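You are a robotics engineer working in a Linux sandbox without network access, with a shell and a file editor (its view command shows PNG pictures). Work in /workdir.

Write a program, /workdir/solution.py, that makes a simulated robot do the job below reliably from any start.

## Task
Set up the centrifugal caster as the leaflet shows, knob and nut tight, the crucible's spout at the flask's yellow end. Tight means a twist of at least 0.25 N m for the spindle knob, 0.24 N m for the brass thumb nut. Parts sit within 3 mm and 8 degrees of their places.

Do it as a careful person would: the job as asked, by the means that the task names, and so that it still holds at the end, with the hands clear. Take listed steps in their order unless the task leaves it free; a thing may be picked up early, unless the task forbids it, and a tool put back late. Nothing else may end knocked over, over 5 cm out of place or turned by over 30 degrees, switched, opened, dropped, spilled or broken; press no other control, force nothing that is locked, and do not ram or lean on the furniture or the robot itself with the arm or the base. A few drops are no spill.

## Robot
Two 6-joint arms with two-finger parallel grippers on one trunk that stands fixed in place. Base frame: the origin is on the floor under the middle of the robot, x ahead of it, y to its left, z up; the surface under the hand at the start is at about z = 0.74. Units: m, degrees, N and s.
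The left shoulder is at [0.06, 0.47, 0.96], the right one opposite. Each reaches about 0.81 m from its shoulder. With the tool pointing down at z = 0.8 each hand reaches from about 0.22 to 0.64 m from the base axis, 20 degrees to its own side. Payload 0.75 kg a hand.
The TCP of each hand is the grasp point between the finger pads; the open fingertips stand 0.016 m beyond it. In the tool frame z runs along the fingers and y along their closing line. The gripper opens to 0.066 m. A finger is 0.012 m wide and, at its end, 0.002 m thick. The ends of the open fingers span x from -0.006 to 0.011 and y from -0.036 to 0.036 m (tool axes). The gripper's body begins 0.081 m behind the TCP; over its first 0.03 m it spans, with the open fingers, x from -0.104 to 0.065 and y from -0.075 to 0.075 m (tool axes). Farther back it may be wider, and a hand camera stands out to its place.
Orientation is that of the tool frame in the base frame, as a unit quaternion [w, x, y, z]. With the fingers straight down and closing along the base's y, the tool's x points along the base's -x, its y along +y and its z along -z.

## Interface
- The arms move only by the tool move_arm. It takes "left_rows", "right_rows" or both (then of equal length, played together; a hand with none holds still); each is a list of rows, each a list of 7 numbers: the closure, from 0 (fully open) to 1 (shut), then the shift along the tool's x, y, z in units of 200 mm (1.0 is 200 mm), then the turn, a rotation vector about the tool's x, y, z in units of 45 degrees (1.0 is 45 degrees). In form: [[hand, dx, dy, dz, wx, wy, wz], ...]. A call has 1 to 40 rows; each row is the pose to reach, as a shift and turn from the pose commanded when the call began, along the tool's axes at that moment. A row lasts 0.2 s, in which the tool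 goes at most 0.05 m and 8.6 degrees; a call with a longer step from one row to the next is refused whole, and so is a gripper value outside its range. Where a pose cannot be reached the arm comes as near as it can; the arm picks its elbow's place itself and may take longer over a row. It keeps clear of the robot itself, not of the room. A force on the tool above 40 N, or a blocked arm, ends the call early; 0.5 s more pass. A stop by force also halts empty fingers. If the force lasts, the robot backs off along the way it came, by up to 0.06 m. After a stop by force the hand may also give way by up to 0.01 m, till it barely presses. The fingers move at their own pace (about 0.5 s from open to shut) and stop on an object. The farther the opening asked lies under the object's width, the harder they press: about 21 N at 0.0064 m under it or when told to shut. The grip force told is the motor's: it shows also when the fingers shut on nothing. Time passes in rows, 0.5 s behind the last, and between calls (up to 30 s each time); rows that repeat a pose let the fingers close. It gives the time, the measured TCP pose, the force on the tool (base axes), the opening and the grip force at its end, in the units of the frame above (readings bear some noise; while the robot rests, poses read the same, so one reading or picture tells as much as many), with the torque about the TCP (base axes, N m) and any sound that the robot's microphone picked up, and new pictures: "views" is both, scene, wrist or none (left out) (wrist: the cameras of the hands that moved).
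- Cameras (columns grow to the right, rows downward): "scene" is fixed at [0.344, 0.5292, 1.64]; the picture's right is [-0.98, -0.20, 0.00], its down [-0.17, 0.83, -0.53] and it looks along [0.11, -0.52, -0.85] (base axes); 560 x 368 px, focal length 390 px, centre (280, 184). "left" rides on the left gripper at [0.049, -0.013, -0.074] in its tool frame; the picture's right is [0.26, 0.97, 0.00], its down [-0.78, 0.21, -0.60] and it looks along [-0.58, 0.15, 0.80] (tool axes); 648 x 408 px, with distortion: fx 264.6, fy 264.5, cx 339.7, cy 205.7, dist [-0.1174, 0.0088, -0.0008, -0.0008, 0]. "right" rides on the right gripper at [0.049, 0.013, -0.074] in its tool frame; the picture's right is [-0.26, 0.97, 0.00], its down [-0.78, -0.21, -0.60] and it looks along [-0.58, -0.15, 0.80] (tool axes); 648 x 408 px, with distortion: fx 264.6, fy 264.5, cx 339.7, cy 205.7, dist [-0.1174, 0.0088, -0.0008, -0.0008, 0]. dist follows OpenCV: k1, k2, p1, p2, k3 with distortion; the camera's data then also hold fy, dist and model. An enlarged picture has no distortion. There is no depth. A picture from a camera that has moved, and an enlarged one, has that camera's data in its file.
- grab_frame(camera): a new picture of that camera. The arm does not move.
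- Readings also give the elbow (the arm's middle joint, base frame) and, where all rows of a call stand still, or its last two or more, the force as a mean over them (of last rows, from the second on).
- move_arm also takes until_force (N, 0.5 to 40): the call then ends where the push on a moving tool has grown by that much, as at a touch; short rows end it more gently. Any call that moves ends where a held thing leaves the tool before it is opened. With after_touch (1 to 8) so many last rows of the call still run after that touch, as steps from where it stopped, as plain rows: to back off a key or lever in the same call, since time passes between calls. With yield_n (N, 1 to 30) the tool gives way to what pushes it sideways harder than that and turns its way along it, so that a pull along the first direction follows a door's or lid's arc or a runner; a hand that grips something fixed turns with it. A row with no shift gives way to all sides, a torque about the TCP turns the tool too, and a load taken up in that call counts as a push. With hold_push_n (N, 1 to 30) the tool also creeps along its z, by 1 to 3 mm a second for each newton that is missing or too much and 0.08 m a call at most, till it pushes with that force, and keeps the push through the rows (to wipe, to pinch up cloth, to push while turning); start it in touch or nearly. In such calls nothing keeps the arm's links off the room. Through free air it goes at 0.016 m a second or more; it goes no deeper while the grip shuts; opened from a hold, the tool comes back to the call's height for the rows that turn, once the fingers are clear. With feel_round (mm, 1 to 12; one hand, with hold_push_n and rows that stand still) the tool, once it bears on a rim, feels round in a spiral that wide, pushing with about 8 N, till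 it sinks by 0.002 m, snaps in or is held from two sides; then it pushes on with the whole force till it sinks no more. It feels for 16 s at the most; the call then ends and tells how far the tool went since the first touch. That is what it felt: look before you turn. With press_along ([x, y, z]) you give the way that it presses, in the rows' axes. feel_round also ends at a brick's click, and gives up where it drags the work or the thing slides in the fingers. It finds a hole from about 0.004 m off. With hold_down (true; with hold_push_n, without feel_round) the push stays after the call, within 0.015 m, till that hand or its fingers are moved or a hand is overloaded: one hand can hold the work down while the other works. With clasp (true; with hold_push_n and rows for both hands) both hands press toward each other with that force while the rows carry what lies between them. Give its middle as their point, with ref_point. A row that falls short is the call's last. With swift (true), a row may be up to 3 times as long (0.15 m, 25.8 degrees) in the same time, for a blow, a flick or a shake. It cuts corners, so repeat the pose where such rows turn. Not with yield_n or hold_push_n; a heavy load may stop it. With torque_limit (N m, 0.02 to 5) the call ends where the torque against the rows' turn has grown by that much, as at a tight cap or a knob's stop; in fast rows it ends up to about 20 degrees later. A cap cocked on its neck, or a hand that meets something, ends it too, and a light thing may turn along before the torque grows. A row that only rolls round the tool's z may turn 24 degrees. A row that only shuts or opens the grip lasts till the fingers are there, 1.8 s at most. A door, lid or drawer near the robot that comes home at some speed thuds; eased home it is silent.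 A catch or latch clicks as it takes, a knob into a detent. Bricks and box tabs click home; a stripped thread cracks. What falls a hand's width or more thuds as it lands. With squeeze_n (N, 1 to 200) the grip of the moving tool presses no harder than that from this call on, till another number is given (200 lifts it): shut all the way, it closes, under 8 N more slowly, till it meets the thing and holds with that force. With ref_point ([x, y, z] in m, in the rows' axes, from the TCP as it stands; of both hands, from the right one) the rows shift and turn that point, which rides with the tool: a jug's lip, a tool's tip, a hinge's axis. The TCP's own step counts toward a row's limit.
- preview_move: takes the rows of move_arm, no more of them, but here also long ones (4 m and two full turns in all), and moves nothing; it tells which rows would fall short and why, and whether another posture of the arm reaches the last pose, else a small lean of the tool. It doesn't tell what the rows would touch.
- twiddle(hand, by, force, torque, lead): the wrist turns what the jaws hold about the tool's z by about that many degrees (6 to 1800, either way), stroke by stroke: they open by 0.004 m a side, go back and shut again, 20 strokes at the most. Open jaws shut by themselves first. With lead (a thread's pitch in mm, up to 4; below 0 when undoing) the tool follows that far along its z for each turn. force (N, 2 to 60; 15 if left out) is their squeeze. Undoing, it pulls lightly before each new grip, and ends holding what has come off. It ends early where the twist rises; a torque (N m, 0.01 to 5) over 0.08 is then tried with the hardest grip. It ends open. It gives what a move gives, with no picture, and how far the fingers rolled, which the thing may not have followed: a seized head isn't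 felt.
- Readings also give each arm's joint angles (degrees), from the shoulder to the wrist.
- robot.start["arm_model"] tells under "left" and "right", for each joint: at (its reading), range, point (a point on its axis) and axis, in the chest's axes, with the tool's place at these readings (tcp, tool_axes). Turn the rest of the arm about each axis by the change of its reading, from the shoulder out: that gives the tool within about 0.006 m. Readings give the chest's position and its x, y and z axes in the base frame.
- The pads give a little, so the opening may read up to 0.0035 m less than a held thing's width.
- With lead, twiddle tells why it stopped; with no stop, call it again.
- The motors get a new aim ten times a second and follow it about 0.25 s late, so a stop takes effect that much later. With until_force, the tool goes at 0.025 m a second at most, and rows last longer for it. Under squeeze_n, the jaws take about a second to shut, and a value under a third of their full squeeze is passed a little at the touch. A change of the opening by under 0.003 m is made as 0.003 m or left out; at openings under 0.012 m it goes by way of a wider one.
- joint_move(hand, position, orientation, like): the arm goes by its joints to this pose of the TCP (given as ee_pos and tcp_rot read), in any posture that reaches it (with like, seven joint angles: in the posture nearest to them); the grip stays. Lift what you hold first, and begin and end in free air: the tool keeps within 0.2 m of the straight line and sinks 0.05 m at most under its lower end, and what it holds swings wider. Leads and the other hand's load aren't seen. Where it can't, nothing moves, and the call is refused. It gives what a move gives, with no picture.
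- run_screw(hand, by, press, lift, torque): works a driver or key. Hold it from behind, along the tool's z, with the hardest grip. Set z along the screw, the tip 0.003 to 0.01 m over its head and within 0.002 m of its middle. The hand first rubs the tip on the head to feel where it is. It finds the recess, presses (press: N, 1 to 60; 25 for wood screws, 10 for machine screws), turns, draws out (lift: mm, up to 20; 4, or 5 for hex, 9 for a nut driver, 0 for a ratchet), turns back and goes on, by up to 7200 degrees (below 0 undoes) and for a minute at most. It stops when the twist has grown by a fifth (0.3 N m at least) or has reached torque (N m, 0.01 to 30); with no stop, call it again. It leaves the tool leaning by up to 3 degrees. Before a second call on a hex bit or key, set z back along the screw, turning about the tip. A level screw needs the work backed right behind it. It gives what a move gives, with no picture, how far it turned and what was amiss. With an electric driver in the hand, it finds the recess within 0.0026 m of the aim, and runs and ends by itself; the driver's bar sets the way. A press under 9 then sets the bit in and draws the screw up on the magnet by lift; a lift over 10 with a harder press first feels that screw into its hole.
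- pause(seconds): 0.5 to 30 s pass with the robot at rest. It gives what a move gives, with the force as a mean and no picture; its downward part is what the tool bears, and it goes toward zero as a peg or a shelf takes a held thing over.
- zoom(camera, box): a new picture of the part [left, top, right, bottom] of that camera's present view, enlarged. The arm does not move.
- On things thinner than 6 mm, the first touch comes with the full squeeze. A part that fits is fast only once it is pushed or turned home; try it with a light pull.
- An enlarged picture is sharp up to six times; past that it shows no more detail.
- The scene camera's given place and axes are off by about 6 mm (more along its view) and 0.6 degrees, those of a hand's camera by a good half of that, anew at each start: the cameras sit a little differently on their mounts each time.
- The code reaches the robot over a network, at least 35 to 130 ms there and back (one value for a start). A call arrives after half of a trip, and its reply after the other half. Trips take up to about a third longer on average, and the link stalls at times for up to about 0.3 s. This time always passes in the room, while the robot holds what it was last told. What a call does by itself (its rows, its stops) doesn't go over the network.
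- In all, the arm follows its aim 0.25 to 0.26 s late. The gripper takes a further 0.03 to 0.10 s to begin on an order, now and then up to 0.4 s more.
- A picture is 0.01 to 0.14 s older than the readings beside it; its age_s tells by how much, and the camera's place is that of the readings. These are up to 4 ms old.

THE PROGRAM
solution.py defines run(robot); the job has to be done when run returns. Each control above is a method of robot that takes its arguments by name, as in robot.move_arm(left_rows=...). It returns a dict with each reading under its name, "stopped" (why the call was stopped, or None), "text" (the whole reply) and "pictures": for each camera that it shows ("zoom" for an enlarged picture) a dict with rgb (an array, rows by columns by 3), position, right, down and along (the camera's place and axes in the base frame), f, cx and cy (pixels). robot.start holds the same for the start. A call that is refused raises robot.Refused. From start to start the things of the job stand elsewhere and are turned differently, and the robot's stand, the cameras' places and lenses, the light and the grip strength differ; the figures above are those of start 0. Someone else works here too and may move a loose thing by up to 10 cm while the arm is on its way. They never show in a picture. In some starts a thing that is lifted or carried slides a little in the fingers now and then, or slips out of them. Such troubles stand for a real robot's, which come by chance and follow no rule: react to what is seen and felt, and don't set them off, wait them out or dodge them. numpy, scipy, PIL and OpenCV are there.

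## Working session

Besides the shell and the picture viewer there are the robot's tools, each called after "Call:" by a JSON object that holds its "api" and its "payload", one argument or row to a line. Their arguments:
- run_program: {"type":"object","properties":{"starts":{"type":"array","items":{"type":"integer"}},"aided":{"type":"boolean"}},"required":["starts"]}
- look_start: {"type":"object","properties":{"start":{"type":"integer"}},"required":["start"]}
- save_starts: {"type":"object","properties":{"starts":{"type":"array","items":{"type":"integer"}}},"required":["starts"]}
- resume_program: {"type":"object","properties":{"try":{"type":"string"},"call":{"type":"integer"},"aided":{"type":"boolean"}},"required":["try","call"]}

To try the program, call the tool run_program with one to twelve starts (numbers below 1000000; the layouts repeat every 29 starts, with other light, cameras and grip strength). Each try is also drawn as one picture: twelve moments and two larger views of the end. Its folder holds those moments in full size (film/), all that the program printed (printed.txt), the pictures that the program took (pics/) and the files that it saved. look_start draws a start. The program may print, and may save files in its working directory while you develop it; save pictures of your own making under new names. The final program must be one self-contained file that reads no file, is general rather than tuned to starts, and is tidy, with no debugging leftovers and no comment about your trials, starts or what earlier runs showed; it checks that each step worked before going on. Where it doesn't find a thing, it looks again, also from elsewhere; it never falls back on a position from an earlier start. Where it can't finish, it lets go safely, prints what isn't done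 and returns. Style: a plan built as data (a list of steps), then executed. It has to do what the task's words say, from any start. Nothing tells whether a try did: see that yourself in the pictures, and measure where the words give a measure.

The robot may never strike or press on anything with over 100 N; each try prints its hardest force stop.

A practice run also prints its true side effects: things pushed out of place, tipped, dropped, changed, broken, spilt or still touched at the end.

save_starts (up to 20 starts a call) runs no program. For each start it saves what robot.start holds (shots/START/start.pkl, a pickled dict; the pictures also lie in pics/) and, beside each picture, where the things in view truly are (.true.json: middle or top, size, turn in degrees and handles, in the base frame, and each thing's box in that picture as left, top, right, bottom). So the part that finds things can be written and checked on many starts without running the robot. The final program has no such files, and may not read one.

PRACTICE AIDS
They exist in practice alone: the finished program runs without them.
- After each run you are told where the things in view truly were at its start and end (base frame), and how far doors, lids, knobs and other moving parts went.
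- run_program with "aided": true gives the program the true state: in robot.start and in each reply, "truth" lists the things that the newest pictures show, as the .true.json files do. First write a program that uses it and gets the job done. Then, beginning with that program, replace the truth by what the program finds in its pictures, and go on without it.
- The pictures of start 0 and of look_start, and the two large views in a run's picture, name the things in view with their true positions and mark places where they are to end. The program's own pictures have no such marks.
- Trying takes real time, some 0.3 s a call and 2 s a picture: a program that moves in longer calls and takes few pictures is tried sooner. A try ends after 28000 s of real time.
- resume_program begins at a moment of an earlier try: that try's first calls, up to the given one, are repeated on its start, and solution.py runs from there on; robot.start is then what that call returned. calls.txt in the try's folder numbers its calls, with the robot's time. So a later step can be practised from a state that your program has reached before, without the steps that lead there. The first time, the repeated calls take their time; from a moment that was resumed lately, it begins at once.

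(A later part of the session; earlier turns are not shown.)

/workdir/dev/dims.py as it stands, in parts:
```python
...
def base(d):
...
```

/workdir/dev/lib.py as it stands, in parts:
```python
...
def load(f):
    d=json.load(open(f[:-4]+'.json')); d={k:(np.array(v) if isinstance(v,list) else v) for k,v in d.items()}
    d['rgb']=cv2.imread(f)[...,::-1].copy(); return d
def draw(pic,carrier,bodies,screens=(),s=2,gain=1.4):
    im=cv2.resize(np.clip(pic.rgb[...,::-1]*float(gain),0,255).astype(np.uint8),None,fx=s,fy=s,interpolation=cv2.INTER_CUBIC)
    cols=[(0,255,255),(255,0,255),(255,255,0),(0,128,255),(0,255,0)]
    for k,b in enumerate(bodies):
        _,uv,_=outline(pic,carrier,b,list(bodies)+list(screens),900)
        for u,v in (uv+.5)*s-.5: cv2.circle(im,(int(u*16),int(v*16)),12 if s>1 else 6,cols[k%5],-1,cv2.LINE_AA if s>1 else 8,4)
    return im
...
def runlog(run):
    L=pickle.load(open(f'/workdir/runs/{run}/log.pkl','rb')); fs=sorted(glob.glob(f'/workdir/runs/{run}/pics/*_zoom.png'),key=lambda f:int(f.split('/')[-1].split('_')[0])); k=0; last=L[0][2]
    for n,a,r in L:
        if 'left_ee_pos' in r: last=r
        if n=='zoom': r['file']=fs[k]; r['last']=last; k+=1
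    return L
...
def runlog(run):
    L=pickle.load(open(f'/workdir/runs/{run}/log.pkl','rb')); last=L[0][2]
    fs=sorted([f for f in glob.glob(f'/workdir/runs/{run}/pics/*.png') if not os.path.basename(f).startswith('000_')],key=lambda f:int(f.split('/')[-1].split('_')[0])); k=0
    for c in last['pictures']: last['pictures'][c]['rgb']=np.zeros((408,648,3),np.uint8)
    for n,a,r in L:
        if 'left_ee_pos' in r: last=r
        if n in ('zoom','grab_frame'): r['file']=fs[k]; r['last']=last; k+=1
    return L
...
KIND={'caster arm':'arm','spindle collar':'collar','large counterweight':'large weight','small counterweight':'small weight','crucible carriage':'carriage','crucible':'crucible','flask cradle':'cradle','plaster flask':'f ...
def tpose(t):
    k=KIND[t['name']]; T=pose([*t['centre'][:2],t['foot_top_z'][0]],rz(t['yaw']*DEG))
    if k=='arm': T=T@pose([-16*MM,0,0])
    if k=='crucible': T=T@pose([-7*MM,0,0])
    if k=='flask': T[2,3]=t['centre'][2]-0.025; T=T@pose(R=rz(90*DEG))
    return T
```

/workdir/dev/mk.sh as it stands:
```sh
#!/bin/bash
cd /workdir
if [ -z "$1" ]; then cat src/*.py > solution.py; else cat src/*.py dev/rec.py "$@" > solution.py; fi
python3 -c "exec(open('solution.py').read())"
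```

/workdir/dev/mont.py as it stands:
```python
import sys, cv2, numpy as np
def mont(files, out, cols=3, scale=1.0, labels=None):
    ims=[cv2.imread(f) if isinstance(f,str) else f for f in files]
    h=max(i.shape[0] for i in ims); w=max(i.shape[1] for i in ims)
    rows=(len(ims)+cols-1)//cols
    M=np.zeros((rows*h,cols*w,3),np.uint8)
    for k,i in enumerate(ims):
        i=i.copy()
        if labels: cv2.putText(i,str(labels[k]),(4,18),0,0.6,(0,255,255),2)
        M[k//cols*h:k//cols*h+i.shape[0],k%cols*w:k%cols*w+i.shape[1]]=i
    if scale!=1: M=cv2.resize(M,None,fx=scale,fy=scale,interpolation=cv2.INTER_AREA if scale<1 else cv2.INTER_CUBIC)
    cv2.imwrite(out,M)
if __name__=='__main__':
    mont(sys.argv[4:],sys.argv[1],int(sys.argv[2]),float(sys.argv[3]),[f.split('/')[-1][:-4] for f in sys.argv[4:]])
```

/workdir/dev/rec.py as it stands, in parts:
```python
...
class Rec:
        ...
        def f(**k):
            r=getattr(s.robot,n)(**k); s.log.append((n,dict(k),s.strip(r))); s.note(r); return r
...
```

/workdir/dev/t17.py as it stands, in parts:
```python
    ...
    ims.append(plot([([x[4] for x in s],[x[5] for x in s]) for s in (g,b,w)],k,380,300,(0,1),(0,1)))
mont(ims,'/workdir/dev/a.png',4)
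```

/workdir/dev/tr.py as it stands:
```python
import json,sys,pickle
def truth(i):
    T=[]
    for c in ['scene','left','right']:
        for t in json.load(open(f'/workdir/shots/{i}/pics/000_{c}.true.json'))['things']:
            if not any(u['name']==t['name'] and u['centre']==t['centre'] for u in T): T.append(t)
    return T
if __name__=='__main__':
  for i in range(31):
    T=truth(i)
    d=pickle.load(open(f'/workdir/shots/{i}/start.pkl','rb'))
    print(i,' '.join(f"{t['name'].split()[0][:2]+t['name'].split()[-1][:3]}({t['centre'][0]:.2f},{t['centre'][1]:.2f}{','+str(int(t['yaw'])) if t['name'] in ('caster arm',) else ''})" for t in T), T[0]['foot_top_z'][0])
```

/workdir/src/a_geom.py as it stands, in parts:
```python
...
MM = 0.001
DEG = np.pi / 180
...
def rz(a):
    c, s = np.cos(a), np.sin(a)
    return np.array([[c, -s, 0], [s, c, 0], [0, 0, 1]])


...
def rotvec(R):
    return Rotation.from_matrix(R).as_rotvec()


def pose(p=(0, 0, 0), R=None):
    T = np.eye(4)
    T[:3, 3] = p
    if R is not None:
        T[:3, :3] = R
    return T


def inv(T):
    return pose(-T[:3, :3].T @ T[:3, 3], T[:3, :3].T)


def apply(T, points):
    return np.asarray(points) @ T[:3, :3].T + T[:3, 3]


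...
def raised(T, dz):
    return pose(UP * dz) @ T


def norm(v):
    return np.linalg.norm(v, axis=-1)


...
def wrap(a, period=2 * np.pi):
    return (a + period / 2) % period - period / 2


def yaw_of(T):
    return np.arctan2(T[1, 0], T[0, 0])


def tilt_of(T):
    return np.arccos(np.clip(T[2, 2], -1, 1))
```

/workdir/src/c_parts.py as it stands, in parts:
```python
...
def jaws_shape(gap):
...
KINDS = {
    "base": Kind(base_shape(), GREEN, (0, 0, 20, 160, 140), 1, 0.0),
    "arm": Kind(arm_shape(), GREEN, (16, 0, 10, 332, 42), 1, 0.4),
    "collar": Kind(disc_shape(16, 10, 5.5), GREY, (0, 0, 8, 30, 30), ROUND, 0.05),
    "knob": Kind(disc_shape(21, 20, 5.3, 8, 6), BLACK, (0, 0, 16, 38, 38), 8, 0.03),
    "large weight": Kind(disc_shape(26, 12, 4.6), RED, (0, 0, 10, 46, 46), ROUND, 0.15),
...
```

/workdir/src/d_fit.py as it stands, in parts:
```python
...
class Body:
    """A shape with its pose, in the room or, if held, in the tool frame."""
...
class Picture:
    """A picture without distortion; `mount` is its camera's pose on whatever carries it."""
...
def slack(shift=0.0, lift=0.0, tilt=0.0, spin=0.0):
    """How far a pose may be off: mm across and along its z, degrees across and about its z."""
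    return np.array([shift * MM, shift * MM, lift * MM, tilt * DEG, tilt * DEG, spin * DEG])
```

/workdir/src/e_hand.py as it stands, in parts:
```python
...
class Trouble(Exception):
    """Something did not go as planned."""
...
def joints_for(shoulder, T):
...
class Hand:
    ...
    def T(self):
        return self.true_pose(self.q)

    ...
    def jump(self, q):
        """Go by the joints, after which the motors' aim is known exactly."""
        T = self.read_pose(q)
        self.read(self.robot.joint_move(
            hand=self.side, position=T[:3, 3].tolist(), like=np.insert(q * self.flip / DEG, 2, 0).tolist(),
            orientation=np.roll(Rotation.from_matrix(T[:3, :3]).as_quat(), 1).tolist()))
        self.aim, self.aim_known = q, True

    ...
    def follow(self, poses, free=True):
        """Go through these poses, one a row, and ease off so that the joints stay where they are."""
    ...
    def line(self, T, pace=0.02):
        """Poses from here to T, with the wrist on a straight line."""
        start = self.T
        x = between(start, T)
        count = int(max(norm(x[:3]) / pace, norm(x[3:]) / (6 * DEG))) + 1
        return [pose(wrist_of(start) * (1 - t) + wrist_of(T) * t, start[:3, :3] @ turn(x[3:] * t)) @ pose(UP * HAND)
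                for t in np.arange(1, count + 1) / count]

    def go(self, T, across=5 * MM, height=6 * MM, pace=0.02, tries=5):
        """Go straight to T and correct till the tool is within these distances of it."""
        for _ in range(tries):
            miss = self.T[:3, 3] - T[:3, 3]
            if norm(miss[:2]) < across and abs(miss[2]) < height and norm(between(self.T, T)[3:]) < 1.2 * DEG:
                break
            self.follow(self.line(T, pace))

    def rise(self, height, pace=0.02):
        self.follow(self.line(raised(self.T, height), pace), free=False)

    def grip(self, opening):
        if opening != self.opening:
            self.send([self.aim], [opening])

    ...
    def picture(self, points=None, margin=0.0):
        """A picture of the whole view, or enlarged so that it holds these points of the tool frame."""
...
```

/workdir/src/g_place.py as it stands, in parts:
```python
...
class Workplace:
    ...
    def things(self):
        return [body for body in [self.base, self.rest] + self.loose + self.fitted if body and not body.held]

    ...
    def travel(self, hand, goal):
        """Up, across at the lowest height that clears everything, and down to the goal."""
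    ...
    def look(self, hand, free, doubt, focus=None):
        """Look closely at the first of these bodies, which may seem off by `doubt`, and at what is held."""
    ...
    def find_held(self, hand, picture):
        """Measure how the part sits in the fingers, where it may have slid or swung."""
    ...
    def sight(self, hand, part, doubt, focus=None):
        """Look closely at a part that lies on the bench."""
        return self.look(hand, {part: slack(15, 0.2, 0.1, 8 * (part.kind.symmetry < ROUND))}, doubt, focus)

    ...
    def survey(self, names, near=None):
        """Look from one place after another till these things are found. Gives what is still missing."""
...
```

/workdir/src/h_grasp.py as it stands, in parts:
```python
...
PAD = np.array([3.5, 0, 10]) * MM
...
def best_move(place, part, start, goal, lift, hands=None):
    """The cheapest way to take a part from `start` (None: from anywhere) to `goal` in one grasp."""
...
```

```bash
cd /workdir && cat > dev/cmp.py <<'EOF'
from lib import *
from tr import truth
B=pickle.load(open('/workdir/dev/bases.pkl','rb'))
for run in sorted(glob.glob(f'/workdir/runs/{sys.argv[1]}*')):
    s=int(run.split('start')[-1]); 
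    if not os.path.exists(run+'/found.pkl'): print(run,'none'); continue
    F=pickle.load(open(run+'/found.pkl','rb')); T=[t for t in truth(s%29) if t['name'] in KIND]
    b=[f for f in F if f[0]=='base'][0]; off=b[1][:3,3]-B[s%29][:3,3]
    out=f"{s}: base off {(off*1e3).round(0)} yaw {yaw_of(b[1])/DEG:.1f} |"
    M=B[s%29]@inv(b[1])
    for n,X,sup in F:
        c=[tpose(t) for t in T if KIND[t['name']]==n]
        if not c: continue
        Y=min(c,key=lambda Y:norm(Y[:3,3]-X[:3,3]+off))
        sy=KINDS[n].symmetry
        out+=f" {n[:5]} {norm(X[:3,3]-off-Y[:3,3])*1e3:.0f}mm"+(f" {wrap(yaw_of(X)-yaw_of(Y),2*np.pi/sy)/DEG:.0f}d" if sy<48 else '')+f" {sup:.2f};"
    print(out)
EOF
cd dev && python3 cmp.py 013; tail -n 3 ../runs/013*/log.txt
```

```text
10: base off [ 1. 14. -0.] yaw -92.0 | large 19mm 0.96; small 28mm 0.98; knob 25mm -2d 0.90; nut 20mm 10d 0.77; cradl 24mm -2d 0.76; colla 20mm 0.85; large 19mm 0.67; flask 27mm -2d 0.83; arm 25mm -2d 0.61; carri 32mm -3d 0.95; cruci 20mm -1d 0.64;
4: base off [-11. -19.  -0.] yaw -91.4 | large 30mm 0.99; large 30mm 0.99; small 34mm 0.98; carri 23mm -2d 0.87; colla 32mm 0.98; arm 25mm -1d 0.77; knob 32mm -2d 0.88; cruci 18mm -2d 0.70; flask 22mm -0d 0.91; nut 33mm -1d 0.95; cradl 21mm -1d 0.94;
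6: base off [ 12. -41.  -0.] yaw -93.1 | arm 18mm -3d 0.77; large 32mm 0.94; small 32mm 1.00; knob 24mm -3d 0.91; flask 37mm -3d 0.82; carri 36mm -3d 0.80; colla 27mm 0.91; large 33mm 0.98; nut 24mm -3d 0.80; cradl 30mm -3d 0.73; cruci 42mm -4d 0.68;
==> ../runs/013_start10/log.txt <==
crucible [ 0.4381 -0.2808  0.74  ] 84 0.64
[-1.363  -0.1993  0.7464 -1.0552 -0.3372 -1.3965  8.6719  5.3664 -0.1123]
[-0.1654 -0.304   0.3642 -0.3423  0.1541  2.532  -7.7643 -1.8289 -0.0647]

==> ../runs/013_start4/log.txt <==
cradle [ 0.2919 -0.3692  0.74  ] 53 0.94
[-0.73    0.232  -0.0369  0.4033 -3.0037 -0.9196  6.9094  3.093  -0.8152]
[-1.3485 -0.5071  0.5125  0.3735 -0.0303  0.8221 -0.7259  3.2991  0.0949]

==> ../runs/013_start6/log.txt <==
crucible [ 0.3345 -0.265   0.74  ] 172 0.68
[-0.8843 -0.9253  0.3631 -4.8742 -1.5524 -1.3484  7.6746  3.0536 -0.0776]
[  0.3451  -0.9072   1.2504  -0.3473  -2.3799   1.5723 -16.6953 -12.8948  -0.6719]
```

View /workdir/runs/013_start4/film.png

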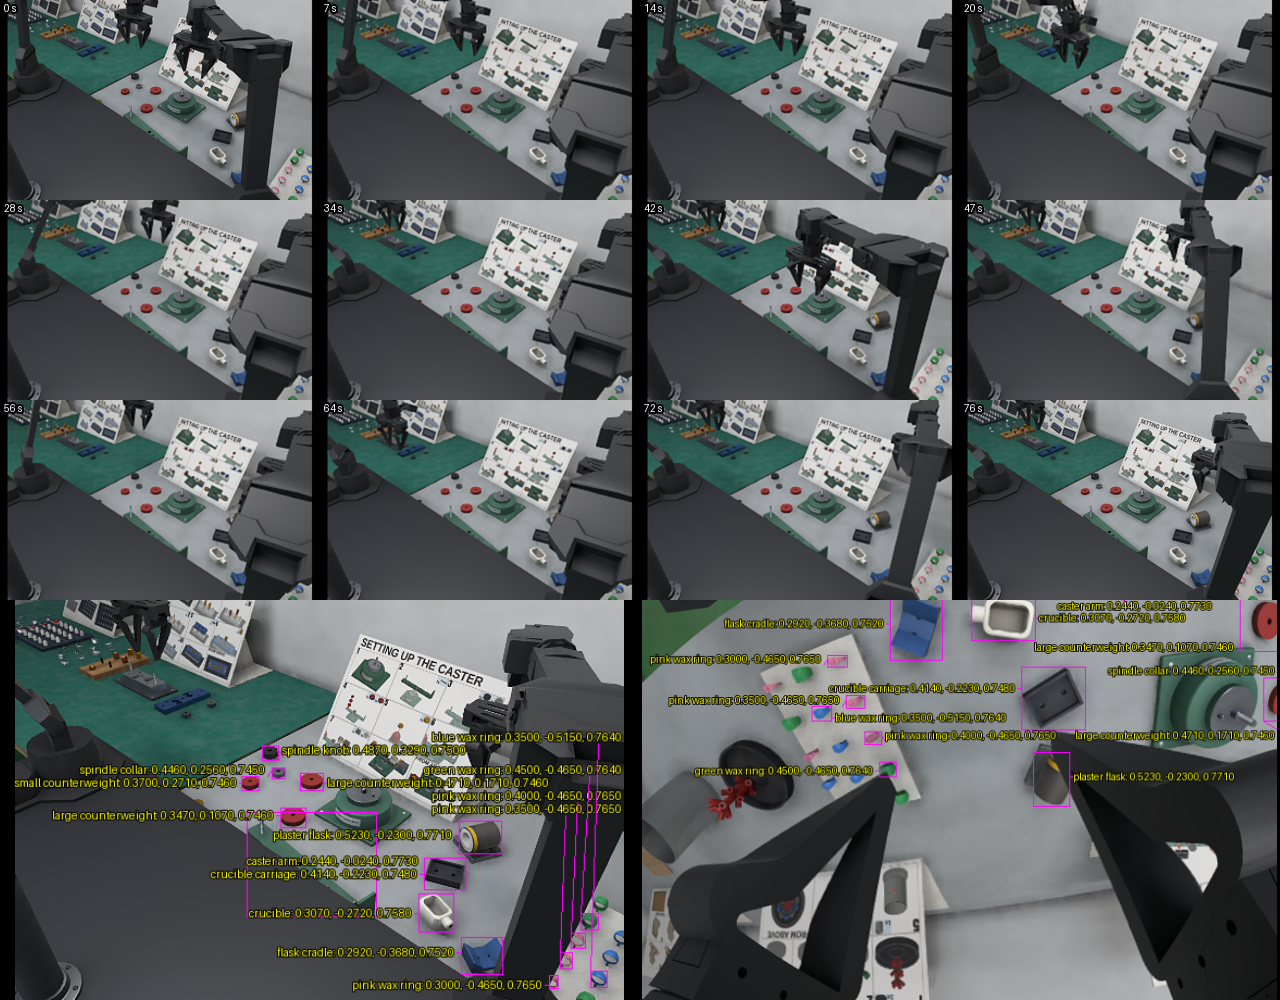

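```bash
cd /workdir && cat > dev/cmp.py <<'EOF'
from lib import *
from tr import truth
B=pickle.load(open('/workdir/dev/bases.pkl','rb'))
try: B2=pickle.load(open('/workdir/dev/bases2.pkl','rb'))
except: B2={}
for run in sorted(glob.glob(f'/workdir/runs/{sys.argv[1]}*')):
    s=int(run.split('start')[-1]); 
    if not os.path.exists(run+'/found.pkl'): print(run,'none'); continue
    F=pickle.load(open(run+'/found.pkl','rb')); T=[t for t in truth(s%29) if t['name'] in KIND]
    b=[f for f in F if f[0]=='base'][0]
    prs=[]
    for n,X,sup in F:
        c=[tpose(t) for t in T if KIND[t['name']]==n]
        if c: prs.append((n,X,min(c,key=lambda Y:norm(Y[:3,3]-X[:3,3])),sup))
    P=np.array([p[1][:2,3] for p in prs]);Q=np.array([p[2][:2,3] for p in prs]); g=norm(P-Q)<0.06
    p,q=P[g]-P[g].mean(0),Q[g]-Q[g].mean(0); a=np.arctan2((p[:,0]*q[:,1]-p[:,1]*q[:,0]).sum(),(p*q).sum())
    M=pose([*Q[g].mean(0),0],rz(a))@pose([*-P[g].mean(0),0]); bb=M@b[1]; B2[s%29]=bb
    out=f"{s}: base {bb[:2,3].round(3)} (old {B[s%29][:2,3].round(3)}) yaw {yaw_of(bb)/DEG:.1f} frame off {((b[1]-bb)[:2,3]*1e3).round(0)} {a/DEG:.1f}d|"
    for n,X,Y,sup in prs:
        X=M@X; sy=KINDS[n].symmetry
        out+=f" {n[:5]} {norm(X[:3,3]-Y[:3,3])*1e3:.0f}"+(f"/{wrap(yaw_of(X)-yaw_of(Y),2*np.pi/sy)/DEG:.0f}d" if sy<48 else '')+f" {sup:.2f};"
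    print(out)
pickle.dump(B2,open('/workdir/dev/bases2.pkl','wb'))
EOF
cd dev && python3 cmp.py 013
```

```text
10: base [0.606 0.054] (old [0.602 0.028]) yaw -90.2 frame off [ -2. -12.] 1.8d| large 1 0.96; small 2 0.98; knob 0/-0d 0.90; nut 1/12d 0.77; cradl 3/-1d 0.76; colla 1 0.85; large 0 0.67; flask 3/-0d 0.83; arm 1/0d 0.61; carri 2/-1d 0.95; cruci 6/1d 0.64;
4: base [0.455 0.006] (old [0.476 0.021]) yaw -90.2 frame off [10. -4.] 1.3d| large 3 0.99; large 3 0.99; small 4 0.98; carri 2/-1d 0.87; colla 3 0.98; arm 4/-0d 0.77; knob 2/-0d 0.88; cruci 7/-0d 0.70; flask 2/1d 0.91; nut 1/0d 0.95; cradl 2/0d 0.94;
6: base [0.456 0.055] (old [0.439 0.077]) yaw -90.0 frame off [ -5. -19.] 3.1d| arm 2/0d 0.77; large 1 0.94; small 0 1.00; knob 1/0d 0.91; flask 1/1d 0.82; carri 0/-0d 0.80; colla 1 0.91; large 3 0.98; nut 2/-0d 0.80; cradl 2/-0d 0.73; cruci 3/-1d 0.68;
```

```bash
cd /workdir/dev && python3 -c "
from lib import *
L=runlog('013_start6')
print([n for n,a,r in L])
n,a,r=L[8]; print(n,r.keys()); print(r['truth'] if 'truth' in r else None)
for n,a,r in L:
    if n=='move_arm': print(r.keys(), len(r.get('truth',[]))); print(r['text'][:900]); break
" | cut -c1-2500; cat ../runs/013_start6/calls.txt | head -12 | cut -c1-200
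```

```text
['start', 'joint_move', 'joint_move', 'move_arm', 'zoom', 'grab_frame', 'zoom', 'zoom', 'zoom', 'zoom', 'zoom', 'zoom', 'zoom', 'zoom', 'zoom', 'zoom', 'zoom', 'move_arm', 'grab_frame', 'zoom', 'zoom', 'zoom', 'zoom', 'move_arm', 'grab_frame', 'zoom', 'zoom', 'move_arm', 'move_arm', 'zoom', 'grab_frame', 'zoom', 'zoom']
zoom dict_keys(['stopped', 'text', '4.00 times; it has an f, cx and cy of its own', 'truth', 'pictures', 'file', 'last'])
[{'name': 'caster arm', 'centre': [0.586, 0.163, 0.773], 'size': [0.332, 0.04, 0.066], 'yaw': 105.0, 'tilt': 0, 'foot_top_z': [0.74, 0.806]}, {'name': 'spindle collar', 'centre': [0.383, 0.288, 0.745], 'size': [0.032, 0.032, 0.01], 'yaw': -11.0, 'tilt': 0, 'foot_top_z': [0.74, 0.75]}, {'name': 'large counterweight', 'centre': [0.274, 0.334, 0.746], 'size': [0.052, 0.052, 0.012], 'yaw': 65.0, 'tilt': 0, 'foot_top_z': [0.74, 0.752]}, {'name': 'large counterweight', 'centre': [0.532, 0.386, 0.746], 'size': [0.052, 0.052, 0.012], 'yaw': 99.0, 'tilt': 0, 'foot_top_z': [0.74, 0.752]}, {'name': 'small counterweight', 'centre': [0.334, 0.108, 0.746], 'size': [0.04, 0.04, 0.012], 'yaw': 14.0, 'tilt': 0, 'foot_top_z': [0.74, 0.752]}, {'name': 'crucible carriage', 'centre': [0.368, -0.093, 0.748], 'size': [0.064, 0.05, 0.016], 'yaw': 131.0, 'tilt': 0, 'foot_top_z': [0.74, 0.756]}, {'name': 'crucible', 'centre': [0.35, -0.248, 0.758], 'size': [0.066, 0.038, 0.036], 'yaw': 176.0, 'tilt': 0, 'foot_top_z': [0.74, 0.776]}, {'name': 'flask cradle', 'centre': [0.564, -0.137, 0.752], 'size': [0.04, 0.056, 0.025], 'yaw': -9.0, 'tilt': 0, 'foot_top_z': [0.74, 0.765]}, {'name': 'plaster flask', 'centre': [0.457, -0.203, 0.771], 'size': [0.05, 0.05, 0.06], 'yaw': -116.0, 'tilt': 90, 'foot_top_z': [0.745, 0.797]}, {'name': 'spindle knob', 'centre':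 [0.413, 0.375, 0.75], 'size': [0.042, 0.042, 0.02], 'yaw': -168.0, 'tilt': 0, 'foot_top_z': [0.74, 0.76]}, {'name': 'brass thumb nut', 'centre': [0.444, 0.302, 0.747], 'size': [0.031, 0.031, 0.014], 'yaw': 14.0, 'tilt': 0, 'foot_top_z': [0.74, 0.754]}, {'name': 'pink wax ring', 'centre': [0.3, -0.415, 0.765], 'size': [0.01, 0.021, 0.04], 'yaw': 0.0, 'tilt': 0, 'foot_top_z': [0.745, 0.785]}, {'name': 'green wax ring', 'centre': [0.3, -0.465, 0.764], 'size': [0.016, 0.023, 0.039], 'yaw': 0.0, 'tilt': 0, 'foot_top_z': [0.745, 0.784]}, {'name': 'pink wax ring', 'centre': [0.35, -0.415, 0.765], 'size': [0.01, 0.021, 0.04], 'yaw': 0.0, 'tilt': 0, 'foot_top_z': [0.745, 0.785]}, {'name': 'blue wax ring', 'centre': [0.35, -0.465, 0.764], 'size': [0.013, 0.021, 0.038], 'yaw': 0.0, 'tilt': 0, 'foot_top_z': [0.745, 0.783]}, {'name': 'pink wax ring', 'centre': [0.3, -0.515, 0.765], 'size': [0.01, 0.021, 0.04], 'yaw': 0.0, 'tilt': 0, 'foot_top_z': [0.745, 0.785]}]
dict_keys(['stopped', 'text', 'time', 'left_ee_pos', 'left_tcp_rot', 'left_wrist_force', 'left_ft_torque', 'left_finger_gap', 'left_gripper_force', 'left_joint angles', 'left_elbow', 'right_ee_pos', 'right_tcp_rot', 'right_wrist_force', 'right_ft_torque', 'right_finger_gap', 'right_gripper_force', 'right_joint angles', 'right_elbow', "left joints allow a turn about the tool's z of", 'chest position', 'chest axes', 'truth', 'pictures']) 16
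time: 7.0
left_ee_pos: [0.3589, 0.1007, 1.0192]
left_tcp_rot: [-0.001, 0.001, 1.0, 0.001]
left_wrist_force: [0.4, -1.7, -0.8]
left_ft_torque: [0.05, 0.02, 0.01]
left_finger_gap: 0.066
left_gripper_force: 0.1
left_joint angles: [51.0, 23.9, 0.0, 64.4, 0.1, 91.9, 50.8]
left_elbow: [0.1712, 0.333, 1.21]
right_ee_pos: [0.2821, -0.4194, 1.0551]
right_tcp_rot: [-0.011, 0.0, 1.0, -0.003]
right_wrist_force: [4.5, 1.6, 1.0]
right_ft_torque: [-0.01, -0.12, 0.0]
right_finger_gap: 0.066
right_gripper_force: 0.0
right_joint angles: [12.8, -24.0, 0.0, 114.7, 0.0, 90.6, 12.8]
right_elbow: [-0.006, -0.485, 1.258]
left joints allow a turn about the tool's z of: [220.0, -120.0]
chest position: [0.0, -0.0001, 0.9601]
chest axes: [[1.0, 0.0, 0.0], [0.0, 1.0, 0.0], [0.0, 0.0, 1.0]]
1 1.3 s joint_move
2 2.9 s joint_move
3 7.0 s move_arm
4 7.0 s zoom
5 7.2 s grab_frame
6 8.1 s zoom
7 10.2 s zoom
8 10.6 s zoom
9 10.9 s zoom
10 11.3 s zoom
11 11.6 s zoom
12 12.4 s zoom
```

```bash
cd /workdir && cat > src/i_skills.py <<'EOF'
# ------------------------------------------------------------------ the skills

class Fitter(Workplace):
    """Takes parts from the bench and puts them on the caster."""

    def take(self, part, hand, grasp):
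        hand.grip(grasp.opening)
        self.travel(hand, raised(part.T @ grasp.G, 0.06))
        for height, across, doubt in ((60, 15, 15), (22, 4, 5), (3, 3, 3)):
            hand.go(raised(part.T @ grasp.G, height * MM), across * MM, across * MM, 0.01)
            if not self.sight(hand, part, doubt * MM):
                raise Trouble(f"the {part.name} is not where it was")
        hand.go(part.T @ grasp.G, 1.5 * MM, 1.2 * MM, 3 * MM)
        hand.grip(0.0)
        if abs(hand.gap + 1.5 * MM - grasp.width) > 4 * MM:
            raise Trouble(f"the fingers missed the {part.name}")
        middle = apply(inv(hand.T) @ part.T @ grasp.G, PAD)
        part.T, part.held = pose((0, -middle[1], 0)) @ inv(hand.T) @ part.T, True
        hand.held, hand.grasp, hand.load = part, grasp, part.kind.mass
        hand.rise(0.025, 0.008)
        self.check_held(hand)

    def check_held(self, hand):
        near = apply(hand.held.T, hand.held.shape.skin)
        self.find_held(hand, hand.picture(near[norm(near) < 0.1], 8 * MM))

    def let_go(self, hand):
        part = hand.held
        hand.grip(hand.grasp.opening)
        part.T, part.held = hand.T @ part.T, False
        hand.held, hand.load = None, 0.0

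    def hover(self, hand, anchor, goal, entry):
        """Bring the held part right over its place, a little above where it enters."""
        part = hand.held
        self.travel(hand, raised(goal, entry + 0.04) @ inv(part.T))
        skin = apply(anchor.T, anchor.shape.skin)
        focus = skin[norm(skin - goal[:3, 3]) < 0.07]
        for height, across, doubt in ((40, 10, 12), (14, 2, 4), (5, 0.8, 2)):
            hand.go(raised(goal, entry + height * MM) @ inv(part.T), across * MM, max(across, 2.5) * MM, 0.008)
            if not self.look(hand, {anchor: slack()}, doubt * MM, focus):
                raise Trouble(f"the {anchor.name} does not show under the {part.name}")
        hand.go(raised(goal, entry + 4 * MM) @ inv(part.T), 0.6 * MM, 2.5 * MM, 3 * MM)

EOF
cat > dev/rec.py <<'EOF'

import pickle, sys, time, traceback, glob, os
np.set_printoptions(precision=4,suppress=True,linewidth=170)
TKIND={'caster arm':'arm','spindle collar':'collar','large counterweight':'large weight','small counterweight':'small weight','crucible carriage':'carriage','crucible':'crucible','flask cradle':'cradle','plaster flask':'flask','spindle knob':'knob','brass thumb nut':'nut'}
class Rec:
    def __init__(s,robot):
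        s.robot=robot; s.log=[('start',{},s.strip(robot.start))]; s.start=robot.start; s.Refused=robot.Refused; s.out=sys.stdout; sys.stdout=open('log.txt','w',buffering=1); s.truth={}; s.time=0; s.note(robot.start); s.npic=0; s.call0=0
    def strip(s,r):
        r=dict(r); r['pictures']={c:{k:v for k,v in p.items() if k!='rgb'} for c,p in r.get('pictures',{}).items()}; return r
    def note(s,r):
        s.time=r.get('time',s.time); s.last=r
    def __getattr__(s,n):
        def f(**k):
            r=getattr(s.robot,n)(**k); s.log.append((n,dict(k),s.strip(r))); s.note(r)
            if r.get('pictures'): s.npic+=1
            if r.get('stopped'): print('   STOPPED',n,r['stopped'])
            for l in r['text'].split('\n'):
                if 'sound' in l or 'heard' in l: print('   SOUND',l)
            return r
        return f
    @property
    def n(s): return len(s.log)-1+s.call0
    def tag(s,**k): s.log[-1][2].update(k)
    def save(s): pickle.dump(s.log,open('log.pkl','wb'))
    def tr(s,name): return ' '.join(f"[{t['centre']} y{t['yaw']} t{t['tilt']} z{t['foot_top_z']}]" for t in s.last.get('truth',[]) if TKIND.get(t['name'])==name)
def _ids():
    d={id(v):('g',k) for k,v in globals().items() if isinstance(v,type) and v.__module__==Rec.__module__ or k in ('Grasp','Move','Solid','Step')}
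    d[id(R)]=('g','R')
    for k,v in KINDS.items(): d[id(v)]=('k',k); d[id(v.shape)]=('s',k)
    return d
def keep(P,label):
    d=_ids()
    class Pk(pickle.Pickler):
        def persistent_id(s,o): return d.get(id(o))
    Pk(open(f'state_{R.n}.pkl','wb')).dump(P); print(f'== {label}: call {R.n} t={R.time}')
def restore(run,call):
    class Up(pickle.Unpickler):
        def persistent_load(s,p): return globals()[p[1]] if p[0]=='g' else KINDS[p[1]] if p[0]=='k' else KINDS[p[1]].shape
    R.call0=call
    return Up(open(f'/workdir/runs/{run}/state_{call}.pkl','rb')).load()
def f1(v,s=1): return '('+' '.join(f'{x*s:.1f}' for x in v)+')'
def dpose(A,B): return f1(B[:3,3]-A[:3,3],1e3)+f1(rotvec(B[:3,:3]@A[:3,:3].T),1/DEG)
def ft(h): return f"F{f1(h.reply[h.side+'_wrist_force'])} M{h.reply[h.side+'_ft_torque']} gap {h.gap*1e3:.1f}/{h.reply[h.side+'_gripper_force']}"
def _wrap(cls,name):
    def deco(g):
        old=getattr(cls,name); setattr(cls,name,lambda *a,**k:g(old,*a,**k))
    return deco
@_wrap(Hand,'follow')
def _(old,h,poses,*a,**k):
    try: return old(h,poses,*a,**k)
    finally: print(f'  {R.n} {h.side[0]} follow {len(poses)} to {f1(poses[-1][:3,3],1e3)} miss {dpose(poses[-1],h.T)} {ft(h)}')
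@_wrap(Hand,'grip')
def _(old,h,o,*a,**k):
    n=R.n; old(h,o,*a,**k)
    if R.n>n: print(f'  {R.n} {h.side[0]} grip {o*1e3:.0f} {ft(h)}')
@_wrap(Workplace,'measure')
def _(old,P,h,pic,free,*a,**k):
    b=next(iter(free)); rel=inv(h.T)@b.T; T0=h.T; B0=b.T; ok=old(P,h,pic,free,*a,**k)
    R.log[-1][2].setdefault('fits',[]).append((h.T,h.mount,[(x.name,x.T,x.held) for x in list(free)+[h.held]*bool(h.held)],h.gap))
    print(f'  {R.n} {h.side[0]} pic{R.npic} {b.name} ok={ok} sup {b.support:.2f}/{b.seen} tool moved rel. {dpose(T0,B0@inv(b.T)@h.T)}'); return ok
@_wrap(Workplace,'find_held')
def _(old,P,h,pic):
    b=h.held; T0=b.T
    try: old(P,h,pic)
    finally:
        R.log[-1][2].setdefault('fits',[]).append((h.T,h.mount,[(b.name,b.T,True)],h.gap))
        print(f'  {R.n} {h.side[0]} pic{R.npic} held {b.name} sup {b.support:.2f}/{b.seen} change {dpose(T0,b.T)} at {f1((h.T@b.T)[:3,3],1e3)} tilt {tilt_of(h.T@b.T)/DEG:.1f} true {R.tr(b.name)}')
def run(robot):
    global R
    R=Rec(robot)
    try: main(R)
    except Exception: traceback.print_exc(file=sys.stdout); traceback.print_exc(limit=-2,file=R.out)
    finally: R.save()
EOF
cat > dev/e7.py <<'EOF'
NAMES=['arm','large weight','large weight','small weight','knob','nut','flask','cradle','carriage','crucible','collar']
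def main(R):
    P=Fitter(R)
    for h in P.hands: h.jump(joints_for(h.shoulder,h.home))
    miss=P.survey(NAMES); pickle.dump([(b.name,b.T,b.support) for b in P.things()],open('found.pkl','wb'))
    keep(P,'surveyed')
    for name,z,entry in (('arm',62,38),('collar',74,26),('knob',84,16)):
        part=[b for b in P.loose if b.name==name][0]; goal=P.base.T@pose((0,0,z*MM)); t=time.process_time()
        mv=best_move(P,part,part.T,goal,entry*MM+0.03); h=mv.hand
        print(name,'move',mv.cost,h and h.side,h and mv.grasp.lean/DEG,time.process_time()-t)
        P.take(part,h,mv.grasp); keep(P,'taken '+name)
        P.hover(h,P.base,mv.goal,entry*MM); keep(P,'hover '+name)
        for z in np.arange(entry-4,-6,-5):
            h.follow(h.line(raised(mv.goal,z*MM)@inv(part.T),2*MM),free=False)
            print('   height asked',z,'is',dpose(mv.goal,h.T@part.T))
        P.check_held(h); keep(P,'down '+name)
        P.let_go(h); h.rise(0.06); h.picture(); print(R.tr(name))
        part.T=mv.goal; P.loose.remove(part); P.fitted.append(part)
EOF
dev/mk.sh dev/e7.py
```

```text
(no output)
```

Call:
{"api": "run_program", "payload": {
  "starts": [4,5],
  "aided": true
}}

```text
start 4: the program ran to its end; ended at 102 s after 68 calls; force stops 0; side effects: none; picture: runs/014_start4/film.png
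truly, at the start (base frame, m): caster arm middle [0.244, -0.024, 0.773], turned -98.0 degrees; spindle collar middle [0.446, 0.256, 0.745], turned -66.0 degrees; large counterweight middle [0.471, 0.171, 0.746], turned -82.0 degrees; large counterweight middle [0.347, 0.107, 0.746], turned 145.0 degrees; small counterweight middle [0.37, 0.271, 0.746], turned -114.0 degrees; crucible carriage middle [0.414, -0.223, 0.748], turned 111.0 degrees; crucible middle [0.307, -0.272, 0.758], turned -110.0 degrees; flask cradle middle [0.292, -0.368, 0.752], turned -126.0 degrees; plaster flask middle [0.523, -0.23, 0.771], turned -119.0 degrees; spindle knob middle [0.487, 0.329, 0.75], turned 119.0 degrees; brass thumb nut middle [0.232, 0.291, 0.747], turned -29.0 degrees; flask rest middle [0.524, -0.229, 0.746], turned -119.0 degrees; leaflet middle [0.671, 0.051, 0.873], turned -94.0 degrees; pink wax ring middle [0.35, -0.465, 0.765], turned 0.0 degrees; pink wax ring middle [0.3, -0.465, 0.765], turned 0.0 degrees; pink wax ring middle [0.4, -0.465, 0.765], turned 0.0 degrees
truly, at the end (base frame, m): caster arm middle [0.245, -0.025, 0.773], turned -98.0 degrees; spindle collar middle [0.446, 0.256, 0.745], turned -66.0 degrees; large counterweight middle [0.471, 0.171, 0.746], turned -82.0 degrees; large counterweight middle [0.347, 0.107, 0.746], turned 145.0 degrees; small counterweight middle [0.37, 0.271, 0.746], turned -114.0 degrees; crucible carriage middle [0.414, -0.223, 0.748], turned 111.0 degrees; crucible middle [0.307, -0.272, 0.758], turned -110.0 degrees; plaster flask middle [0.523, -0.23, 0.771], turned -119.0 degrees; spindle knob middle [0.487, 0.329, 0.75], turned 119.0 degrees; brass thumb nut middle [0.232, 0.291, 0.747], turned -29.0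 degrees; leaflet middle [0.671, 0.051, 0.873], turned -94.0 degrees; pink wax ring middle [0.3, -0.465, 0.765], turned 0.0 degrees
Traceback (most recent call last):
  File "solution.py", line 674, in follow
    self.send(aims + [aims[-1], np.clip(path[-1] - self.lag(path[-1], 0), *JOINT_RANGE)])
    ~~~~~~~~~^^^^^^^^^^^^^^^^^^^^^^^^^^^^^^^^^^^^^^^^^^^^^^^^^^^^^^^^^^^^^^^^^^^^^^^^^^^^
  File "solution.py", line 652, in send
    raise Trouble(f"the {self.side} arm stopped: {self.reply['stopped']}")
<run_path>.Trouble: the right arm stopped: stopped in row 4 (right hand): the held thing left the tool; the commanded pose is now the measured one

start 5: the program ran to its end; ended at 125 s after 84 calls; force stops 0; side effects: none; picture: runs/014_start5/film.png
truly, at the start (base frame, m): caster arm middle [0.251, 0.035, 0.773], turned -90.0 degrees; spindle collar middle [0.306, 0.031, 0.745], turned 171.0 degrees; large counterweight middle [0.575, 0.109, 0.746], turned -151.0 degrees; large counterweight middle [0.368, 0.175, 0.746], turned -145.0 degrees; small counterweight middle [0.335, 0.255, 0.746], turned 27.0 degrees; crucible carriage middle [0.312, -0.291, 0.748], turned 105.0 degrees; crucible middle [0.343, -0.185, 0.758], turned -149.0 degrees; flask cradle middle [0.579, -0.086, 0.752], turned -56.0 degrees; plaster flask middle [0.48, -0.307, 0.771], turned -52.0 degrees; spindle knob middle [0.466, 0.292, 0.75], turned -169.0 degrees; brass thumb nut middle [0.253, 0.283, 0.747], turned 53.0 degrees; flask rest middle [0.479, -0.307, 0.746], turned -52.0 degrees; pink wax ring middle [0.35, -0.465, 0.765], turned 0.0 degrees; pink wax ring middle [0.3, -0.465, 0.765], turned 0.0 degrees; pink wax ring middle [0.4, -0.465, 0.765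], turned 0.0 degrees; green wax ring middle [0.45, -0.465, 0.764], turned 0.0 degrees
truly, at the end (base frame, m): caster arm middle [0.251, 0.035, 0.773], turned -90.0 degrees; spindle collar middle [0.306, 0.031, 0.745], turned 171.0 degrees; large counterweight middle [0.575, 0.109, 0.746], turned -151.0 degrees; large counterweight middle [0.368, 0.175, 0.746], turned -145.0 degrees; small counterweight middle [0.335, 0.255, 0.746], turned 27.0 degrees; crucible carriage middle [0.312, -0.291, 0.748], turned 105.0 degrees; crucible middle [0.343, -0.185, 0.758], turned -149.0 degrees; flask cradle middle [0.579, -0.086, 0.752], turned -56.0 degrees; plaster flask middle [0.48, -0.307, 0.771], turned -52.0 degrees; spindle knob middle [0.466, 0.292, 0.75], turned -169.0 degrees; brass thumb nut middle [0.253, 0.283, 0.747], turned 53.0 degrees; flask rest middle [0.479, -0.307, 0.746], turned -52.0 degrees; knurled nut middle [0.475, 0.665, 0.748], turned -90.0 degrees
Traceback (most recent call last):
  File "solution.py", line 1293, in main
    P.take(part,h,mv.grasp); keep(P,'taken '+name)
    ~~~~~~^^^^^^^^^^^^^^^^^
  File "solution.py", line 1181, in take
    raise Trouble(f"the fingers missed the {part.name}")
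<run_path>.Trouble: the fingers missed the arm
```

```bash
cd /workdir && for s in 4 5; do sed -n '/== surveyed/,/Traceback/p' runs/014_start$s/log.txt | cut -c1-220; done; cat > dev/show.py <<'EOF'
from lib import *
# show.py run call call ... : pictures with the last fit drawn
run=glob.glob(f'/workdir/runs/{sys.argv[1]}')[0].split('/')[-1]; L=runlog(run); ims=[]
c0=int(os.environ.get('C0',0))
for c in sys.argv[2:]:
    n,a,r=L[int(c)-c0]; d=load(r['file'])
    if 'fits' in r and not os.environ.get('RAW'):
        T,mount,bs,gap=r['fits'][-1]; pic=Picture(d,mount)
        im=draw(pic,T,[Body(*b) for b in bs]+[Body('jaws',np.eye(4),True,jaws_shape(round(gap/MM,1)))],s=1)
    else: im=np.clip(d['rgb'][...,::-1]*1.4,0,255).astype(np.uint8)
    im=cv2.resize(im,(648,408)) if im.shape[:2]!=(408,648) else im.copy()
    cv2.putText(im,c,(5,20),0,0.7,(0,0,255),2); ims.append(im)
k=2 if len(ims)<5 else 3
if len(ims)==1: k=1
while len(ims)%k: ims.append(ims[0]*0)
im=np.vstack([np.hstack(ims[i:i+k]) for i in range(0,len(ims),k)])
if k==3: im=cv2.resize(im,None,fx=.75,fy=.75,interpolation=cv2.INTER_AREA)
cv2.imwrite('/workdir/dev/a.png',im)
EOF
```

```text
== surveyed: call 50 t=79.6
arm move 1.1560395075775314 right 16.0 0.1060832600000019
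  51 r grip 58 F(1.7 2.3 1.5) M[-0.12, 0.14, 0.0] gap 58.0/0.1
  52 r follow 21 to (250.6 -35.6 818.8) miss (-0.6 0.4 -2.0)(-0.2 0.2 0.1) F(-1.4 -0.9 -1.5) M[-0.02, -0.05, 0.03] gap 58.0/0.1
  53 r pic34 arm ok=True sup 0.85/473 tool moved rel. (0.8 -2.9 -0.9)(0.0 0.1 -0.5)
  54 r follow 4 to (249.7 -32.8 780.8) miss (0.6 -0.1 -1.0)(-0.0 -0.2 0.1) F(0.8 1.4 -0.9) M[-0.02, 0.06, -0.02] gap 58.0/0.1
  55 r pic35 arm ok=True sup 0.83/470 tool moved rel. (-0.1 0.1 0.1)(0.1 -0.1 -0.1)
  56 r follow 2 to (250.1 -32.4 761.8) miss (-0.1 0.6 8.0)(0.3 -0.1 0.1) F(-1.0 0.3 3.2) M[-0.22, 0.05, 0.08] gap 58.0/0.0
  57 r follow 1 to (250.1 -32.4 761.8) miss (-0.1 0.7 7.9)(0.3 -0.2 0.2) F(0.3 1.1 2.3) M[-0.2, 0.1, 0.04] gap 58.0/0.0
  58 r follow 1 to (250.1 -32.4 761.8) miss (-0.0 0.6 7.6)(0.4 -0.2 0.2) F(-0.1 1.4 2.4) M[-0.19, 0.09, 0.02] gap 58.0/0.1
  59 r follow 1 to (250.1 -32.4 761.8) miss (-0.1 0.4 7.4)(0.3 -0.2 0.2) F(-0.1 0.5 2.3) M[-0.2, 0.06, 0.02] gap 58.0/0.1
  60 r follow 1 to (250.1 -32.4 761.8) miss (-0.1 0.3 7.2)(0.3 -0.2 0.2) F(1.0 1.1 2.6) M[-0.2, 0.06, 0.06] gap 58.0/0.1
  61 r pic36 arm ok=True sup 0.87/470 tool moved rel. (0.0 -0.0 -0.3)(-0.0 -0.1 0.0)
  62 r follow 4 to (250.2 -32.1 758.9) miss (-0.1 -0.0 9.8)(0.3 -0.3 0.2) F(0.1 0.7 2.2) M[-0.16, 0.09, 0.04] gap 58.0/0.0
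  63 r follow 4 to (250.2 -32.1 758.9) miss (-0.2 -0.0 9.5)(0.2 -0.2 0.2) F(-1.2 0.3 2.3) M[-0.14, 0.04, 0.04] gap 58.0/0.0
  64 r follow 4 to (250.2 -32.1 758.9) miss (-0.2 -0.2 9.3)(0.2 -0.2 0.1) F(-0.3 0.4 2.5) M[-0.16, 0.07, 0.04] gap 58.0/0.1
  65 r follow 4 to (250.2 -32.1 758.9) miss (-0.2 -0.3 9.2)(0.2 -0.2 0.1) F(-0.4 0.3 2.3) M[-0.11, 0.08, 0.0] gap 58.0/0.0
  66 r follow 4 to (250.2 -32.1 758.9) miss (-0.2 -0.5 9.0)(0.2 -0.2 0.1) F(0.2 -0.9 2.1) M[-0.14, 0.07, 0.02] gap 58.0/0.1
  67 r grip 0 F(-2.0 -3.0 2.2) M[0.12, 0.0, -0.02] gap 39.8/33.0
   STOPPED move_arm stopped in row 4 (right hand): the held thing left the tool; the commanded pose is now the measured one
  68 r follow 4 to (250.0 -32.6 792.7) miss (3.6 6.8 7.8)(1.3 -0.9 0.0) F(-1.0 -2.5 0.1) M[0.19, -0.15, -0.02] gap 0.0/26.1
Traceback (most recent call last):
== surveyed: call 67 t=106.1
arm move 0.895618877146759 right 20.0 0.08660450399999675
  68 r grip 58 F(-1.6 -1.4 -0.5) M[0.05, -0.01, -0.01] gap 58.0/0.1
  69 r follow 23 to (253.0 24.7 819.1) miss (0.6 -0.8 -2.3)(-0.3 -0.2 0.1) F(0.2 0.7 -0.8) M[-0.07, 0.05, 0.01] gap 58.0/0.1
  70 r pic43 arm ok=True sup 0.78/468 tool moved rel. (-0.3 0.2 0.1)(0.3 -0.2 -0.8)
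  71 r follow 4 to (253.9 25.5 781.1) miss (-1.2 0.2 -0.8)(-0.1 0.1 0.4) F(-2.0 -3.2 -1.2) M[0.1, -0.08, -0.01] gap 58.0/0.0
  72 r pic44 arm ok=True sup 0.79/470 tool moved rel. (0.5 0.1 -0.2)(0.1 -0.2 0.0)
  73 r follow 2 to (253.8 25.7 762.1) miss (-0.5 0.7 8.6)(-0.0 -0.1 0.4) F(-2.6 -7.2 2.2) M[-0.15, 0.04, 0.05] gap 58.0/0.1
  74 r follow 1 to (253.8 25.7 762.1) miss (-0.3 1.0 8.6)(0.0 -0.1 0.4) F(-2.6 -5.5 2.2) M[-0.16, 0.08, 0.05] gap 58.0/0.1
  75 r follow 1 to (253.8 25.7 762.1) miss (-0.1 1.1 8.7)(0.0 -0.2 0.4) F(-2.4 -5.2 2.9) M[-0.14, 0.0, 0.05] gap 58.0/0.0
  76 r follow 1 to (253.8 25.7 762.1) miss (-0.0 1.2 8.7)(0.1 -0.2 0.4) F(-1.9 -5.3 3.2) M[-0.13, 0.0, 0.07] gap 58.0/0.0
  77 r follow 1 to (253.8 25.7 762.1) miss (0.2 1.4 8.8)(0.1 -0.2 0.4) F(-2.1 -5.0 2.2) M[-0.13, -0.01, 0.04] gap 58.0/0.0
  78 r pic45 arm ok=True sup 0.82/471 tool moved rel. (-0.1 -0.0 0.0)(0.1 -0.1 0.0)
  79 r follow 4 to (254.1 25.9 759.1) miss (0.1 1.5 11.7)(0.2 -0.3 0.4) F(-3.1 -4.4 2.1) M[-0.11, 0.04, 0.03] gap 58.0/0.0
  80 r follow 4 to (254.1 25.9 759.1) miss (0.2 1.6 11.8)(0.2 -0.3 0.4) F(-2.4 -4.3 2.8) M[-0.12, 0.04, 0.02] gap 58.0/0.1
  81 r follow 4 to (254.1 25.9 759.1) miss (0.3 1.8 11.8)(0.2 -0.3 0.4) F(-2.6 -4.5 2.1) M[-0.11, 0.05, 0.05] gap 58.0/0.0
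  82 r follow 4 to (254.1 25.9 759.1) miss (0.4 1.8 11.8)(0.2 -0.3 0.4) F(-1.7 -4.6 2.8) M[-0.06, 0.02, 0.01] gap 58.0/0.0
  83 r follow 4 to (254.1 25.9 759.1) miss (0.3 1.9 11.8)(0.2 -0.3 0.4) F(-1.5 -5.0 2.0) M[-0.11, 0.0, 0.04] gap 58.0/0.0
  84 r grip 0 F(-1.5 -3.5 1.4) M[-0.11, 0.02, 0.09] gap 0.0/24.9
Traceback (most recent call last):
```

```bash
cd /workdir/dev && python3 show.py 014_start4 53 55 61 && cp a.png b.png && python3 show.py 014_start5 78 && python3 -c "
import cv2
a=cv2.imread('a.png');b=cv2.imread('b.png');b[408:,648:]=a;cv2.imwrite('a.png',b)"
```

```text
(no output)
```

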